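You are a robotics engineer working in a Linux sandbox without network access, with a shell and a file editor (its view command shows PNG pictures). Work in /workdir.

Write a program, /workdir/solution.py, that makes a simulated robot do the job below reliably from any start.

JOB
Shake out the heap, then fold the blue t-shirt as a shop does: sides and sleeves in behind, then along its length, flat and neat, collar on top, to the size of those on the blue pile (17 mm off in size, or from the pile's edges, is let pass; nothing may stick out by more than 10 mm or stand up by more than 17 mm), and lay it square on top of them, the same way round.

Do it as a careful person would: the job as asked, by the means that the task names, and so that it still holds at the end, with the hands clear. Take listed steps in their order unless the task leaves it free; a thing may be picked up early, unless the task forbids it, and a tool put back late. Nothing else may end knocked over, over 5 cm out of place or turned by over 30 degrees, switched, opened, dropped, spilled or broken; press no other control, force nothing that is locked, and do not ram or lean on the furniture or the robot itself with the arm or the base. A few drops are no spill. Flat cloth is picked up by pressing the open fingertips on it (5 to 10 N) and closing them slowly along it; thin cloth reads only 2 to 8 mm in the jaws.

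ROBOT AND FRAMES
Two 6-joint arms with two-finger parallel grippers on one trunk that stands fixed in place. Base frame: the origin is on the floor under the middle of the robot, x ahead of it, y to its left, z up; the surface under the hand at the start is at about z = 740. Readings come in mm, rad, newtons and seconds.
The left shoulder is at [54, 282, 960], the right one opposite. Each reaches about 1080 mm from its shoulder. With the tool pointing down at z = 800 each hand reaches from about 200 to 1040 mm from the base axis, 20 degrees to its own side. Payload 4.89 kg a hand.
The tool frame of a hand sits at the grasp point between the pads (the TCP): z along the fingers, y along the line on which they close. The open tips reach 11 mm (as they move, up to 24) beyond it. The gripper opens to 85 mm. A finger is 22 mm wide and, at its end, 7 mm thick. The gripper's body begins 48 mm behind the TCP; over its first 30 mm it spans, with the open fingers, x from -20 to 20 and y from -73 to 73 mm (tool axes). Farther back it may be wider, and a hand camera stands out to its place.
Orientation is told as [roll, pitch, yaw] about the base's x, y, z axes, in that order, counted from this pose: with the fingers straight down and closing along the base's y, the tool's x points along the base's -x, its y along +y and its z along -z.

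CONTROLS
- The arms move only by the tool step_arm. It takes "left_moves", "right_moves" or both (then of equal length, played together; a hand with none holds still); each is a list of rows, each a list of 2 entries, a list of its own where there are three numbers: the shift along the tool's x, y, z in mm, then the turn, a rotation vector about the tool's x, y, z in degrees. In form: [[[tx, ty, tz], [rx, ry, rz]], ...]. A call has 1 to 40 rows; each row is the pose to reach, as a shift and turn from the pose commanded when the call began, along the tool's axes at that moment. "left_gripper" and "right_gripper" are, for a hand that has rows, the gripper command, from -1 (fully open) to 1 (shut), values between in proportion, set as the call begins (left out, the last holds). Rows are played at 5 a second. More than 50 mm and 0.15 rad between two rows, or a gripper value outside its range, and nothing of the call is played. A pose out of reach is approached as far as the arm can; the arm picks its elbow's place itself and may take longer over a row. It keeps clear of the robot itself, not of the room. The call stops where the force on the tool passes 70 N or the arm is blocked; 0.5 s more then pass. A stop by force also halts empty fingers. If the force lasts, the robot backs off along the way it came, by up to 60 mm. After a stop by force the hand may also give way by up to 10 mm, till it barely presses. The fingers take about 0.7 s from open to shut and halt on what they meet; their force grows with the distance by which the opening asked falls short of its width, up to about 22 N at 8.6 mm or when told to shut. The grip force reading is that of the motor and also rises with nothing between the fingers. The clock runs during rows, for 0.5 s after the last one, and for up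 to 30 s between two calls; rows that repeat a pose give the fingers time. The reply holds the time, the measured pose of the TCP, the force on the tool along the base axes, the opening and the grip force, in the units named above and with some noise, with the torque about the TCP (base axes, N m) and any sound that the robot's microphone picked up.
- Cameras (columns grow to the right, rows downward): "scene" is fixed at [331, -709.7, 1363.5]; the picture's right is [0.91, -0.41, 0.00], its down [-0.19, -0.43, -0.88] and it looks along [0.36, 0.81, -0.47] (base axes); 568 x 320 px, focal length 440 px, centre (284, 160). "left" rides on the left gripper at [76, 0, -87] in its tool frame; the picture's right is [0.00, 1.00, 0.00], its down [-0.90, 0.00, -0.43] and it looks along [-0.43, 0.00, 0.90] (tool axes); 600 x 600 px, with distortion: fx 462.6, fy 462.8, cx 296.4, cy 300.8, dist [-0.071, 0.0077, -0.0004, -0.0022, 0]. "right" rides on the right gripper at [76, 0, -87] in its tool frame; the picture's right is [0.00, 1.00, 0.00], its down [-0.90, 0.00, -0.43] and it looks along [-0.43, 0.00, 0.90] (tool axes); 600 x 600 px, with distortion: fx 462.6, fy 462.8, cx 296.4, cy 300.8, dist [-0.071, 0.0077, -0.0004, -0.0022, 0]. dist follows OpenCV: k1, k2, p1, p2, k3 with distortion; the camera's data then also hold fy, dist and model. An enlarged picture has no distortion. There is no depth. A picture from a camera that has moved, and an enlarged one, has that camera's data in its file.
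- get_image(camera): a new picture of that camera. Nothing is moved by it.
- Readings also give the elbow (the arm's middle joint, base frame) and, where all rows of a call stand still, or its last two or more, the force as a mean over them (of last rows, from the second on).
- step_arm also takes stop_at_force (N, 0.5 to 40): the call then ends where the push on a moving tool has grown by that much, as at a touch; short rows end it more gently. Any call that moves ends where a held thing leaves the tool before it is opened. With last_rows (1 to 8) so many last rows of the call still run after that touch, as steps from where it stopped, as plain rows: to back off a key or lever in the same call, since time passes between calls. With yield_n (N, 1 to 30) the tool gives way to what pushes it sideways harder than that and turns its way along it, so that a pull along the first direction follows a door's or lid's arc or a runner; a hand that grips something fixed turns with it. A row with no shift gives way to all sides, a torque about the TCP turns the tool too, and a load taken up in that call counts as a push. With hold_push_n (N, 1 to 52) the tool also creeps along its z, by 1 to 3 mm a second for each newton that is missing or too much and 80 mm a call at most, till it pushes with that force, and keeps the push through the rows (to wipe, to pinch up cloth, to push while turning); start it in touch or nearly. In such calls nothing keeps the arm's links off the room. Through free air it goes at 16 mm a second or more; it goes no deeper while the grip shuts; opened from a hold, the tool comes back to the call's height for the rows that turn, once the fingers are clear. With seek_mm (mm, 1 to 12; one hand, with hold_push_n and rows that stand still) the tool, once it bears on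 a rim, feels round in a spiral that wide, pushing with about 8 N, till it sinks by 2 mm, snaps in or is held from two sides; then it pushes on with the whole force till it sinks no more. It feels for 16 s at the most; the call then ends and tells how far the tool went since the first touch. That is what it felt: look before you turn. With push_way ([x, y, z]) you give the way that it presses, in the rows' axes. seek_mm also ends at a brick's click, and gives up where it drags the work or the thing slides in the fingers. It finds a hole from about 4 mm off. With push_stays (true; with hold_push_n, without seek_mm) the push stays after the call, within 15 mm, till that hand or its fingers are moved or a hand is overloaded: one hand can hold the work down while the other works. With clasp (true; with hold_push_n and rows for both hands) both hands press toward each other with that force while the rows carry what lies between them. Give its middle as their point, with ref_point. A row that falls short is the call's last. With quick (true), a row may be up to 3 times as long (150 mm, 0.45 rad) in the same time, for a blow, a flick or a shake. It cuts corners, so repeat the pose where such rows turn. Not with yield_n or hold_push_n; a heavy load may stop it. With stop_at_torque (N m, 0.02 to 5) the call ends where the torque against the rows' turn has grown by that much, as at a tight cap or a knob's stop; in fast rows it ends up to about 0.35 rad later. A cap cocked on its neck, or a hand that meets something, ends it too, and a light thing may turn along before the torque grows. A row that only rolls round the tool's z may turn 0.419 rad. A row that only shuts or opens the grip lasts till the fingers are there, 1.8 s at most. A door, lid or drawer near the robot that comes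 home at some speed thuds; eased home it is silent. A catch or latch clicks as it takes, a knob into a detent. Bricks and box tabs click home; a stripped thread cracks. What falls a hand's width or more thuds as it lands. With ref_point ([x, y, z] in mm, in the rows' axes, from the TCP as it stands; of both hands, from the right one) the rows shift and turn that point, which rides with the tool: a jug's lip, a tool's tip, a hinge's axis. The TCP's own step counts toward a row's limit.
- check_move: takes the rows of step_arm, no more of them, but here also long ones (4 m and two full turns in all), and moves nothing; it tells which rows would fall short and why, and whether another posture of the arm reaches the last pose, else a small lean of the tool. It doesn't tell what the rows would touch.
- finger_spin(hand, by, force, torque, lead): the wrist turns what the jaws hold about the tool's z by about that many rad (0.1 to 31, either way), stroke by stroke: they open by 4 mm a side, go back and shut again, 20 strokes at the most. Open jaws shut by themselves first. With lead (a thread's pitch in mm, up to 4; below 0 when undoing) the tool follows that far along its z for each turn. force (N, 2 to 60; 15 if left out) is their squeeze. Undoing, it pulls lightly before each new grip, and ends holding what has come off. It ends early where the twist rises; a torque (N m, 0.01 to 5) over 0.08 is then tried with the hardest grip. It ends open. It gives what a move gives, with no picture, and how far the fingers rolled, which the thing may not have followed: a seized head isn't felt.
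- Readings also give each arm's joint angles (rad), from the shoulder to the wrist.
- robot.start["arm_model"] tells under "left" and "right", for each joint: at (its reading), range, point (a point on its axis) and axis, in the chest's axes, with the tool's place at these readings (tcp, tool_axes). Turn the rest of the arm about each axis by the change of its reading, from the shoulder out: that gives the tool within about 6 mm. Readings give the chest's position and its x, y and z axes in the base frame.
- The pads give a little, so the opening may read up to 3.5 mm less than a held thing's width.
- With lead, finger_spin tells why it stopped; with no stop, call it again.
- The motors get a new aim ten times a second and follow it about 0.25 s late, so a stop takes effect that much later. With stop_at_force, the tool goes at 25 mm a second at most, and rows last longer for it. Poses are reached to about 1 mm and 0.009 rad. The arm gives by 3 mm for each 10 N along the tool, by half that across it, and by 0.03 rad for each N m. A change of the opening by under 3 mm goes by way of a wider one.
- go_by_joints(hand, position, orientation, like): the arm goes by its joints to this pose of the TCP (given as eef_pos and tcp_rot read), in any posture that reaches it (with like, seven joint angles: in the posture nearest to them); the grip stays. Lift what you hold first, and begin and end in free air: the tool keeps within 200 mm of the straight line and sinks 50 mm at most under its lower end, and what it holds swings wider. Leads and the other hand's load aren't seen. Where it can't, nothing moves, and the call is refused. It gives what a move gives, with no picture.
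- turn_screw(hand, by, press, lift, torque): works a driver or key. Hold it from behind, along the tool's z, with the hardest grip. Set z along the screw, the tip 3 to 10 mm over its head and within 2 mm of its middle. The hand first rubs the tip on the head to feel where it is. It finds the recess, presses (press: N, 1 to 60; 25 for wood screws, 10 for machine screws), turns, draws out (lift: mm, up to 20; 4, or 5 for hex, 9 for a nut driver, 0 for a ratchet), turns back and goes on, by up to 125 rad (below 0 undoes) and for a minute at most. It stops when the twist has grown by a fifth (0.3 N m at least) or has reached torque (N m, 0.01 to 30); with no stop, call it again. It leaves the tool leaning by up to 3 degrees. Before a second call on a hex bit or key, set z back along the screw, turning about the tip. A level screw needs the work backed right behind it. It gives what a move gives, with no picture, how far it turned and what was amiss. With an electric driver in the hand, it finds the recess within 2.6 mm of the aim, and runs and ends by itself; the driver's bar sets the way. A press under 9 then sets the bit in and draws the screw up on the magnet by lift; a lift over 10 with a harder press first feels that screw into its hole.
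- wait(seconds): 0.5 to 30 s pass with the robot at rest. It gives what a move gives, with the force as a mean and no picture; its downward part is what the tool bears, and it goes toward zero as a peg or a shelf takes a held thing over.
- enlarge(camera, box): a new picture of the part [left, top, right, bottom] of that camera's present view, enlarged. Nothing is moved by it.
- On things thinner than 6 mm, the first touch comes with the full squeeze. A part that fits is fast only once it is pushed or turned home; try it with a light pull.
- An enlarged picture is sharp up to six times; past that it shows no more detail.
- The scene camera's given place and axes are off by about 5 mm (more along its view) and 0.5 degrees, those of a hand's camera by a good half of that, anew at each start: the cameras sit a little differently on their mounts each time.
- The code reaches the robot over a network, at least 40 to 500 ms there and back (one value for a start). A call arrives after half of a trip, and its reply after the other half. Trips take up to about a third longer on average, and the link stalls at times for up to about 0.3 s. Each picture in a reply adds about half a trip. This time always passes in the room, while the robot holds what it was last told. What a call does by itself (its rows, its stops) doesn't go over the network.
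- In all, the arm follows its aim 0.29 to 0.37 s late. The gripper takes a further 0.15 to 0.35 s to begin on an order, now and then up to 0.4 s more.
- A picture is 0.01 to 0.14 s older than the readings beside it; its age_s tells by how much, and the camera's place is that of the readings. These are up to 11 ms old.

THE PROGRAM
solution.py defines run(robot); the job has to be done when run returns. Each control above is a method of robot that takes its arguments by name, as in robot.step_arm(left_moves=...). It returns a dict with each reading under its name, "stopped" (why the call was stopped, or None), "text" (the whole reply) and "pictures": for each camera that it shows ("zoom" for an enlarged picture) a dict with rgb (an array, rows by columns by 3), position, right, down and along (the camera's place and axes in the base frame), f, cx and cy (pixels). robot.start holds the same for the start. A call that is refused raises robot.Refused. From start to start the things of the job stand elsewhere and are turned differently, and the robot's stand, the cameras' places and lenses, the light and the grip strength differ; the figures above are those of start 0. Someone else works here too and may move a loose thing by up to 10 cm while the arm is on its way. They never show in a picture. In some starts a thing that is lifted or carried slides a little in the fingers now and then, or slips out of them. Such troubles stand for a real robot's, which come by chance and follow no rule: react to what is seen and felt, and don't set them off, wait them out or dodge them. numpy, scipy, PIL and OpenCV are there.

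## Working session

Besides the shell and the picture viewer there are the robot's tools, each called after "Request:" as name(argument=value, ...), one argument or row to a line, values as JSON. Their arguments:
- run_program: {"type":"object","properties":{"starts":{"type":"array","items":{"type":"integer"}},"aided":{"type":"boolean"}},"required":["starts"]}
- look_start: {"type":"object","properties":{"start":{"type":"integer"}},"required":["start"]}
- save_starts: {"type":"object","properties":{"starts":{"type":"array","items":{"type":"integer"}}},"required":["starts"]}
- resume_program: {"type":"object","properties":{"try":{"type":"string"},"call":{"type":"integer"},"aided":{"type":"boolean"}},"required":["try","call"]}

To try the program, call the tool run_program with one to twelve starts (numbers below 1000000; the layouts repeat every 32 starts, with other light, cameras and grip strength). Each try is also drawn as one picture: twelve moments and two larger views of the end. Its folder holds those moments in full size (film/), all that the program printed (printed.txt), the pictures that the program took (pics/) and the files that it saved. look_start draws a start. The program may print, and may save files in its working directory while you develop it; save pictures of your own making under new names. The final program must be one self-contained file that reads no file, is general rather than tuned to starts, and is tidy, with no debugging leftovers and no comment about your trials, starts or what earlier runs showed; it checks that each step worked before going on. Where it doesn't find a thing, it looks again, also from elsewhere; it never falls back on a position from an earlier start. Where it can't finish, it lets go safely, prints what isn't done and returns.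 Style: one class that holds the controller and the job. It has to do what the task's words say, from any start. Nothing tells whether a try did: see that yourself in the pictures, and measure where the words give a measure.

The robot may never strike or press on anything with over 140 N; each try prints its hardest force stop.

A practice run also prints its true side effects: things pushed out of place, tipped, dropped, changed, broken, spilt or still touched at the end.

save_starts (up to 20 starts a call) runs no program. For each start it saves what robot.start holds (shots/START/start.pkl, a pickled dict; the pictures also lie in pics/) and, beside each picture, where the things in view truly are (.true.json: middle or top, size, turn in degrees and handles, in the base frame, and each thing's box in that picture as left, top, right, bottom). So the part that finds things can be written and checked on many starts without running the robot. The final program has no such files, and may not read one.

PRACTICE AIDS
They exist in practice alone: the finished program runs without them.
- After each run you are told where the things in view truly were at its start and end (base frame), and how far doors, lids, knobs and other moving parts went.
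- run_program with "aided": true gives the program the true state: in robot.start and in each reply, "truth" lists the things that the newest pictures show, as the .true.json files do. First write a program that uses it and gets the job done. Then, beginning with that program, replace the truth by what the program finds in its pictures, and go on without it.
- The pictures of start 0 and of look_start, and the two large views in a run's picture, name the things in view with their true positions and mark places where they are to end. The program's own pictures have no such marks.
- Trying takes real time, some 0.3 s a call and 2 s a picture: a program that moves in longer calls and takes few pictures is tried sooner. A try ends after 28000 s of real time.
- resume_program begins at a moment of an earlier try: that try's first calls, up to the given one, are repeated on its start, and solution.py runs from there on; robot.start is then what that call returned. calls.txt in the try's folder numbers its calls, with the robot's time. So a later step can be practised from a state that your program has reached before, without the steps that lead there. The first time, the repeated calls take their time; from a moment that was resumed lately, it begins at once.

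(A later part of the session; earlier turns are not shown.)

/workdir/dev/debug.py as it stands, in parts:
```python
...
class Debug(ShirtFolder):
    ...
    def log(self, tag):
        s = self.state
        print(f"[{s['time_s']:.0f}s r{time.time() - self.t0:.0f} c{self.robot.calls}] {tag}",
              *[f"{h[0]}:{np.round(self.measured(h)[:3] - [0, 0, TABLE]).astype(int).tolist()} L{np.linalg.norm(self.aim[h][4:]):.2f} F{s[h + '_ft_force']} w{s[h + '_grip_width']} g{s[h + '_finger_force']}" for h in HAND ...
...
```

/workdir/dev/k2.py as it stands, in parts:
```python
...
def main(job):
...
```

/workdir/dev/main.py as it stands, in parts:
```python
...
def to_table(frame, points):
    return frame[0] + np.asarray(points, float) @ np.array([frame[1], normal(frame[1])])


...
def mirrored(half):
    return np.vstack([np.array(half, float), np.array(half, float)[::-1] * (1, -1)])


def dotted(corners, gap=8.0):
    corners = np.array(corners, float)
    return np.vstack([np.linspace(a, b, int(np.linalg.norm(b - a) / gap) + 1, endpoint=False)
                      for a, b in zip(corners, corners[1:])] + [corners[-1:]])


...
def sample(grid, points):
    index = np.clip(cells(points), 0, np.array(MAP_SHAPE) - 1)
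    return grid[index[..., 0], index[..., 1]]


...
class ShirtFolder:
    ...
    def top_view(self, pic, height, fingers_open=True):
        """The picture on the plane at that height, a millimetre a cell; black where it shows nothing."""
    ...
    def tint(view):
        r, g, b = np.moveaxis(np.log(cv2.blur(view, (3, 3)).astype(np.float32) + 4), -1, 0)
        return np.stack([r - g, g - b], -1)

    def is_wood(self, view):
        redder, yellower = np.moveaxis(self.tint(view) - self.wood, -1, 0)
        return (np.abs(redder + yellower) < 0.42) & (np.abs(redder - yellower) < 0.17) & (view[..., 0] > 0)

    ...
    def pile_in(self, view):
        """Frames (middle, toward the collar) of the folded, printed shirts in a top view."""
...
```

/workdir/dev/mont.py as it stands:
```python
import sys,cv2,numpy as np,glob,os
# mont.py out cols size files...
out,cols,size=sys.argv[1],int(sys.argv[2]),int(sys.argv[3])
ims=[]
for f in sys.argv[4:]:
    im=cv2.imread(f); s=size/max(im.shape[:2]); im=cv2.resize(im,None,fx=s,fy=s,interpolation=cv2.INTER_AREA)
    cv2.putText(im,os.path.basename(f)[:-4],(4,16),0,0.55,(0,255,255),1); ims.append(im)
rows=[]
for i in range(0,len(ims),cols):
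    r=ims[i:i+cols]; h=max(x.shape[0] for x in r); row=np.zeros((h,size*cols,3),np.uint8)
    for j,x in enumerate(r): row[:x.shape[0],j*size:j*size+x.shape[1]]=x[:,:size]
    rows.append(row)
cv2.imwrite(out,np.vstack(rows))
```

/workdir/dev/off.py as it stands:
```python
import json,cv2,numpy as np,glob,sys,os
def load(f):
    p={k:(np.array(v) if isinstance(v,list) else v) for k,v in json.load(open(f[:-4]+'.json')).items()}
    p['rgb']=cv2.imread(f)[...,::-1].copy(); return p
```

View /workdir/view/m.png

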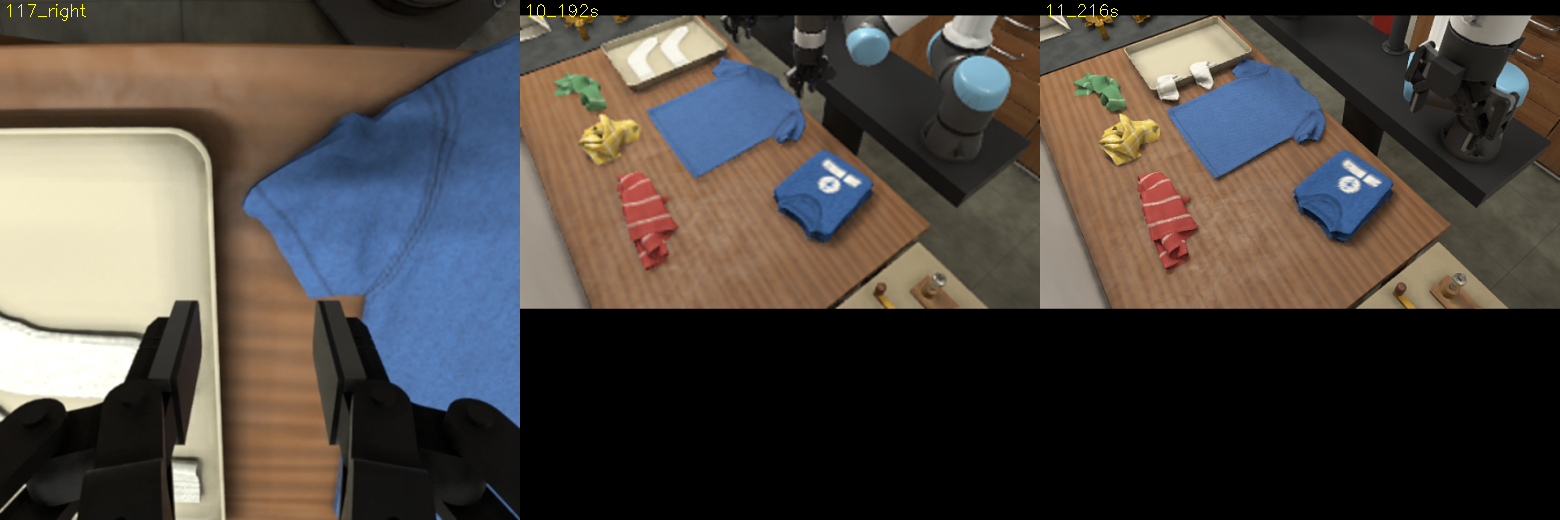

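```bash
cd /workdir; grep -v "changed\|truth top\|    fit" runs/013_start14/log.txt | cut -c1-190 | head -40; for s in 13 15 8; do echo == $s; grep "taut\|pinched" runs/013_start$s/log.txt | head -3 | cut -c1-170; done
```

```text
shoulder_v 165
    survey pile [472.72  89.61] -12.93 shirt [760.61 112.24] {'collar near': ([724.0, 28.0], 177), 'collar far': ([356.0, -284.0], 3), 'open': ([332.0, -396.0], -3)}
       true [474.  84. 771.] -14.0
       true [484.  84. 750.] -17.0
    view 1 c 5 origin [464.0, -186.0]
[25s r235 c12] pinched l:[679, 190, 2] L0.01 F[-0.2, -0.9, 5.4] w4.1 g7.9 r:[746, 13, 2] L0.01 F[0.3, -0.8, 5.9] w4.1 g7.6
[39s r603 c14] taut l:[404, -163, 516] L0.04 F[-1.0, -3.2, 0.4] w4.1 g7.2 r:[384, -642, 518] L0.01 F[-1.2, 2.9, -1.4] w3.5 g6.7
[43s r696 c17] taut l:[407, -154, 519] L0.04 F[0.0, -3.8, -1.2] w3.4 g7.5 r:[376, -639, 522] L0.00 F[-0.4, 3.5, 0.0] w3.5 g7.5
[52s r832 c20] laid l:[698, -183, 12] L0.00 F[1.0, -1.8, 0.0] w3.4 g7.2 r:[680, -649, 12] L0.00 F[0.4, 1.5, 3.1] w3.5 g6.9
[55s r887 c22] step tips l:[697, -185, 110] L0.00 F[0.0, -0.2, 0.2] w35.7 g0.0 r:[680, -650, 111] L0.00 F[-0.3, -0.2, 0.2] w35.5 g0.0
    view 2 c 24 origin [282.0, -736.0]
[72s r944 c31] pinched l:[490, -222, 2] L0.00 F[0.7, -0.3, 5.3] w1.8 g37.4 r:[418, -507, 2] L0.02 F[1.9, -2.1, 5.5] w2.8 g36.6
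[86s r1047 c34] laid l:[728, 173, 8] L0.00 F[0.3, -0.5, -0.5] w1.6 g36.9 r:[710, -116, 7] L0.00 F[-1.1, 0.3, 0.4] w2.8 g37.2
[89s r1070 c36] step hem l:[725, 172, 109] L0.00 F[0.5, 0.3, -1.1] w35.5 g0.1 r:[712, -115, 108] L0.00 F[0.2, -0.3, 0.6] w35.8 g0.1
    view 3 c 38 origin [220.0, -304.0]
[103s r1120 c44] pinched l:[731, 171, 2] L0.01 F[-0.4, 0.4, 6.5] w1.6 g36.9 r:[720, -120, 3] L0.01 F[-0.2, -0.4, 5.6] w2.2 g37.0
[114s r1210 c47] laid l:[726, 174, 8] L0.00 F[-0.3, -0.2, 0.1] w1.6 g36.5 r:[711, -117, 9] L0.00 F[-0.1, -0.5, 0.5] w2.2 g37.0
[117s r1235 c49] step hem l:[724, 172, 109] L0.00 F[-0.7, 0.2, 0.1] w35.7 g0.0 r:[710, -117, 108] L0.00 F[-0.4, 0.4, -0.3] w36.8 g0.2
    view 4 c 51 origin [208.0, -272.0]
[132s r1293 c57] pinched l:[364, 187, 2] L0.01 F[0.5, -1.8, 6.3] w1.0 g36.7 r:[460, -129, 2] L0.00 F[0.3, 0.9, 5.4] w4.6 g36.7
[138s r1361 c58] put down l:[400, -255, 516] L0.26 F[-0.6, -0.9, 0.0] w0.8 g36.4 r:[385, -544, 518] L0.00 F[0.4, -0.6, 0.1] w4.6 g36.5
    SHORT c 63 stopped in row 16 (right hand): the force on the tool passed its limit at 70 N (the readings are from after the stop); the commanded pose is now the measured one 
[159s r1567 c65] step tips l:[433, 694, 398] L0.00 F[0.3, -0.1, -0.6] w50.3 g0.0 r:[518, -610, 133] L0.01 F[-1.3, -0.2, 0.1] w50.3 g0.0
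    view 5 c 67 origin [240.0, -726.0]
    SHORT c 71 stopped in row 5 (right hand): the force on the tool passed its limit at 71 N (the readings are from after the stop); the commanded pose is now the measured one 
[176s r1625 c73] step tips l:[619, -239, 103] L0.01 F[0.4, -0.4, 0.7] w40.6 g0.0 r:[520, -618, 136] L0.02 F[0.4, -0.9, -1.2] w40.4 g0.1
    view 6 c 75 origin [242.0, -726.0]
    SHORT c 79 None []
    SHORT c 81 stopped in row 4 (right hand): the held thing left the tool; the commanded pose is now the measured one 
[192s r1675 c81] step tips l:[474, -288, 49] L0.01 F[0.9, -0.9, -0.4] w39.9 g0.0 r:[518, -617, 49] L0.00 F[0.0, -0.3, -0.3] w39.5 g0.0
    view 7 c 83 origin [241.0, -724.0]
[211s r1761 c88] pinched l:[425, 501, 397] L0.00 F[-0.5, 0.1, 0.2] w40.3 g0.0 r:[519, -615, 7] L0.01 F[-1.5, 0.6, 6.1] w32.7 g19.5
[219s r1793 c90] step one tip l:[426, 501, 397] L0.00 F[-0.3, 0.1, 0.8] w40.3 g0.0 r:[520, -614, 105] L0.01 F[-0.3, -0.5, 0.2] w40.7 g0.0
    view 8 c 92 origin [240.0, -724.0]
    SHORT c 96 stopped in row 5 (right hand): the force on the tool passed its limit at 70 N (the readings are from after the stop); the commanded pose is now the measured one 
[234s r1817 c98] step tips l:[625, -236, 136] L0.00 F[-0.2, 0.1, -0.8] w40.5 g0.0 r:[516, -616, 133] L0.01 F[0.1, 0.3, -0.1] w40.4 g0.1
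Traceback (most recent call last):
  File "solution.py", line 881, in run
    main(job)
    ~~~~^^^^^
== 13
[25s r256 c12] pinched l:[602, 56, 1] L0.01 F[-1.1, 1.0, 5.6] w3.8 g5.0 r:[688, -117, 2] L0.00 F[-1.1, -0.2, 6.5] w4.0 g3.2
[35s r537 c14] taut l:[298, -319, 519] L0.32 F[-0.1, -0.3, -0.5] w3.8 g4.5 r:[301, -653, 520] L0.01 F[0.3, 0.4, -0.3] w4.0 g3.1
[39s r633 c17] taut l:[296, -324, 520] L0.33 F[-0.7, -0.6, -0.2] w3.8 g4.4 r:[296, -652, 520] L0.00 F[0.4, 0.8, 0.2] w4.0 g3.5
== 15
[21s r180 c12] pinched l:[658, 187, 3] L0.00 F[-0.2, -1.5, 6.6] w3.9 g19.7 r:[736, 16, 3] L0.01 F[0.1, 0.4, 5.3] w3.4 g19.5
[34s r606 c14] taut l:[352, 209, 518] L0.00 F[-0.4, -3.6, 0.1] w3.4 g20.4 r:[359, -252, 520] L0.01 F[0.2, 2.5, 0.5] w3.2 g20.2
[39s r754 c17] taut l:[351, 217, 515] L0.00 F[-0.3, -3.4, -0.6] w3.4 g19.9 r:[350, -249, 522] L0.01 F[0.3, 2.7, 0.2] w3.2 g19.8
== 8
[21s r137 c11] pinched l:[664, 101, 2] L0.01 F[0.8, 0.5, 5.8] w3.2 g33.5 r:[736, -73, 2] L0.00 F[1.0, -0.2, 6.0] w3.4 g33.7
[34s r493 c13] taut l:[395, -201, 518] L0.14 F[0.7, -3.4, -0.1] w3.2 g34.1 r:[392, -670, 517] L0.00 F[0.3, 2.8, -0.1] w3.4 g33.7
[39s r607 c16] taut l:[391, -199, 519] L0.13 F[0.3, -4.4, -0.5] w3.2 g33.7 r:[395, -674, 522] L0.00 F[-0.2, 2.5, 0.2] w3.4 g33.6
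```

```bash
cd /workdir; python3 dev/mont.py view/m.png 5 320 runs/013_start0/top03.png runs/013_start2/top03.png runs/013_start3/top02.png runs/013_start7/top02.png runs/013_start13/top02.png runs/013_start14/top02.png runs/013_start15/top02.png runs/013_start8/top02.png runs/013_start0/top02.png runs/013_start2/top02.png runs/013_start0/top01.png runs/013_start2/top01.png runs/013_start5/top01.png runs/013_start14/top01.png runs/013_start15/top01.png
```

```text
(no output)
```

View /workdir/view/m.png

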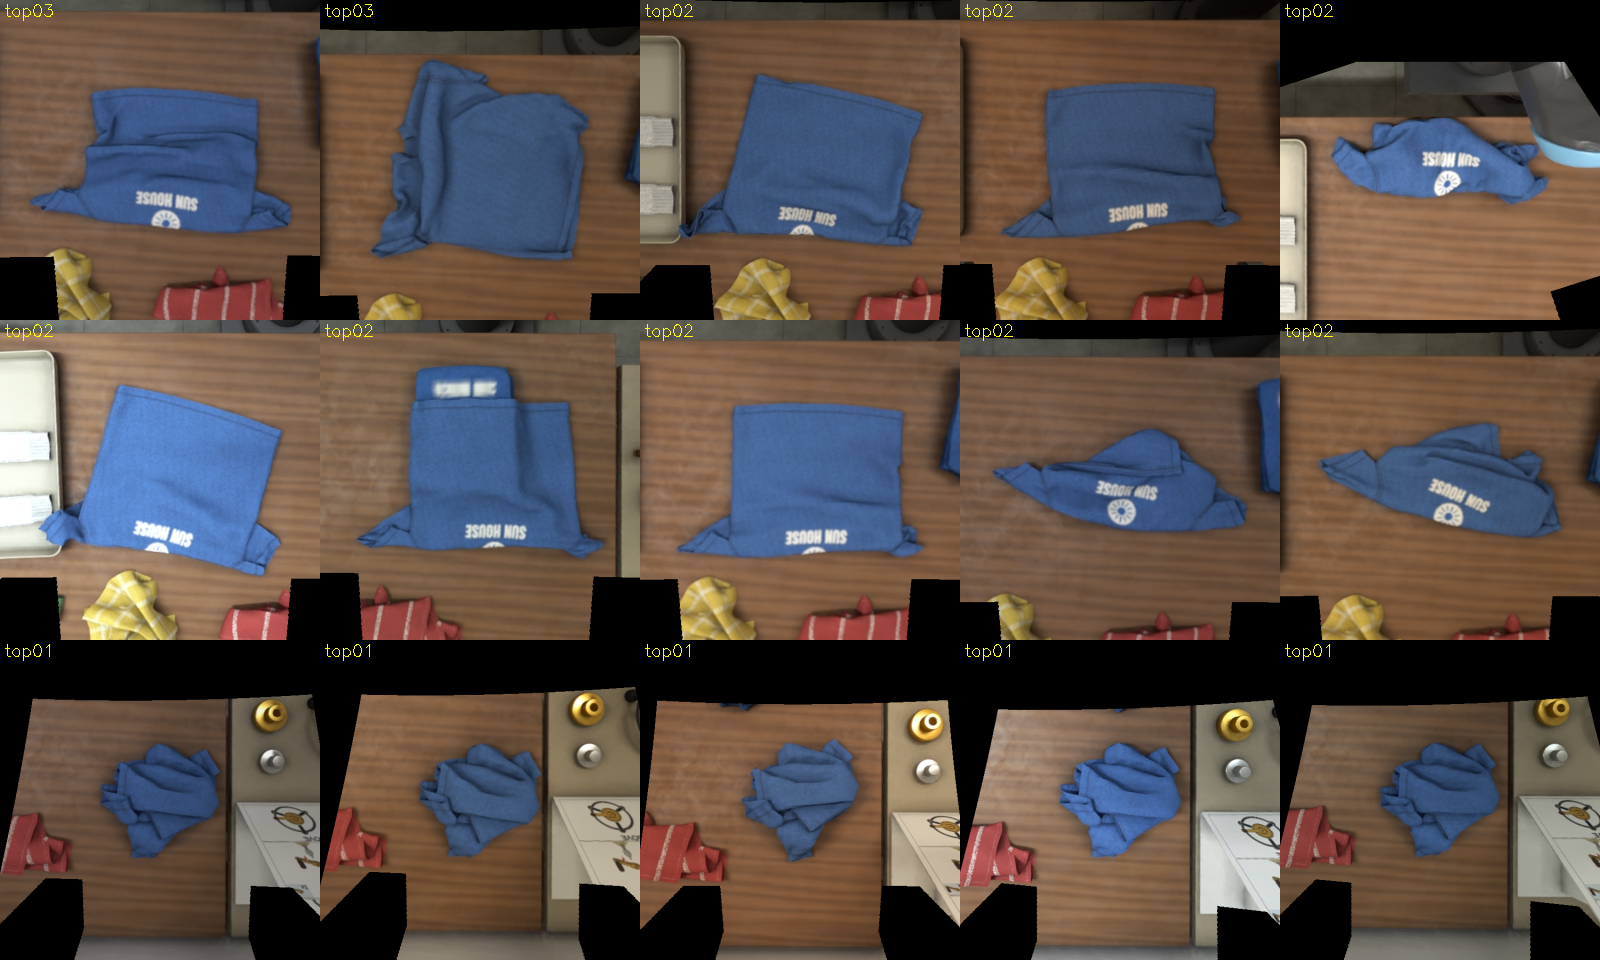

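```bash
cd /workdir; cp dev/main.py dev/main_v1.py; cat > dev/t_free.py <<'E'
import sys; sys.path.insert(0,'dev')
from off import *
exec(open('dev/main.py').read())
J=ShirtFolder.__new__(ShirtFolder)
ims=[]
for s in (0,2,3,5,7,8,9,13,14,15):
    fs=sorted(glob.glob(f'runs/013_start{s}/pics/*t.png'))[2:4]
    pics=[load(f) for f in fs]
    piles=[(np.linalg.norm(fr[0]-p['position'][:2]),fr) for p in pics for fr in J.pile_in(J.top_view(p,38))]
    J.pile=min(piles,key=lambda p:p[0])[1]
    views=[J.top_view(p,4) for p in pics]
    around = to_table(J.pile, dotted(mirrored([(-140, 0), (-140, 135), (160, 135), (160, 0)]), 3))
    J.wood = np.median(np.vstack([sample(J.tint(view), around)[sample(view[..., 0], around) > 0] for view in views]), 0)
    v=views[1]
    lum=cv2.GaussianBlur(np.log(v.astype(np.float32)+8),(0,0),2)
    g=np.hypot(cv2.Sobel(lum,-1,1,0),cv2.Sobel(lum,-1,0,1)).max(-1)/8
    im=v[...,::-1].copy(); im[~J.is_wood(v)]//=3; im[g>0.012]=(0,255,0); im[g>0.02]=(0,0,255)
    print(s,J.wood)
    ims.append(im[100:800:2,200:1500:2])
cv2.imwrite('view/s.png',np.vstack([np.hstack(ims[i:i+2]) for i in (0,2,4,6,8)]))
E
python3 dev/t_free.py
```

```text
0 [0.2542343 0.2129221]
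2 [0.30010462 0.32277346]
3 [0.2904868  0.29951668]
5 [0.33647203 0.33024168]
7 [0.3345132 0.3566749]
8 [0.28164005 0.26341724]
9 [0.3163376  0.31068373]
13 [0.2814126 0.2772107]
14 [0.21409059 0.19263768]
15 [0.29058504 0.3039956 ]
```

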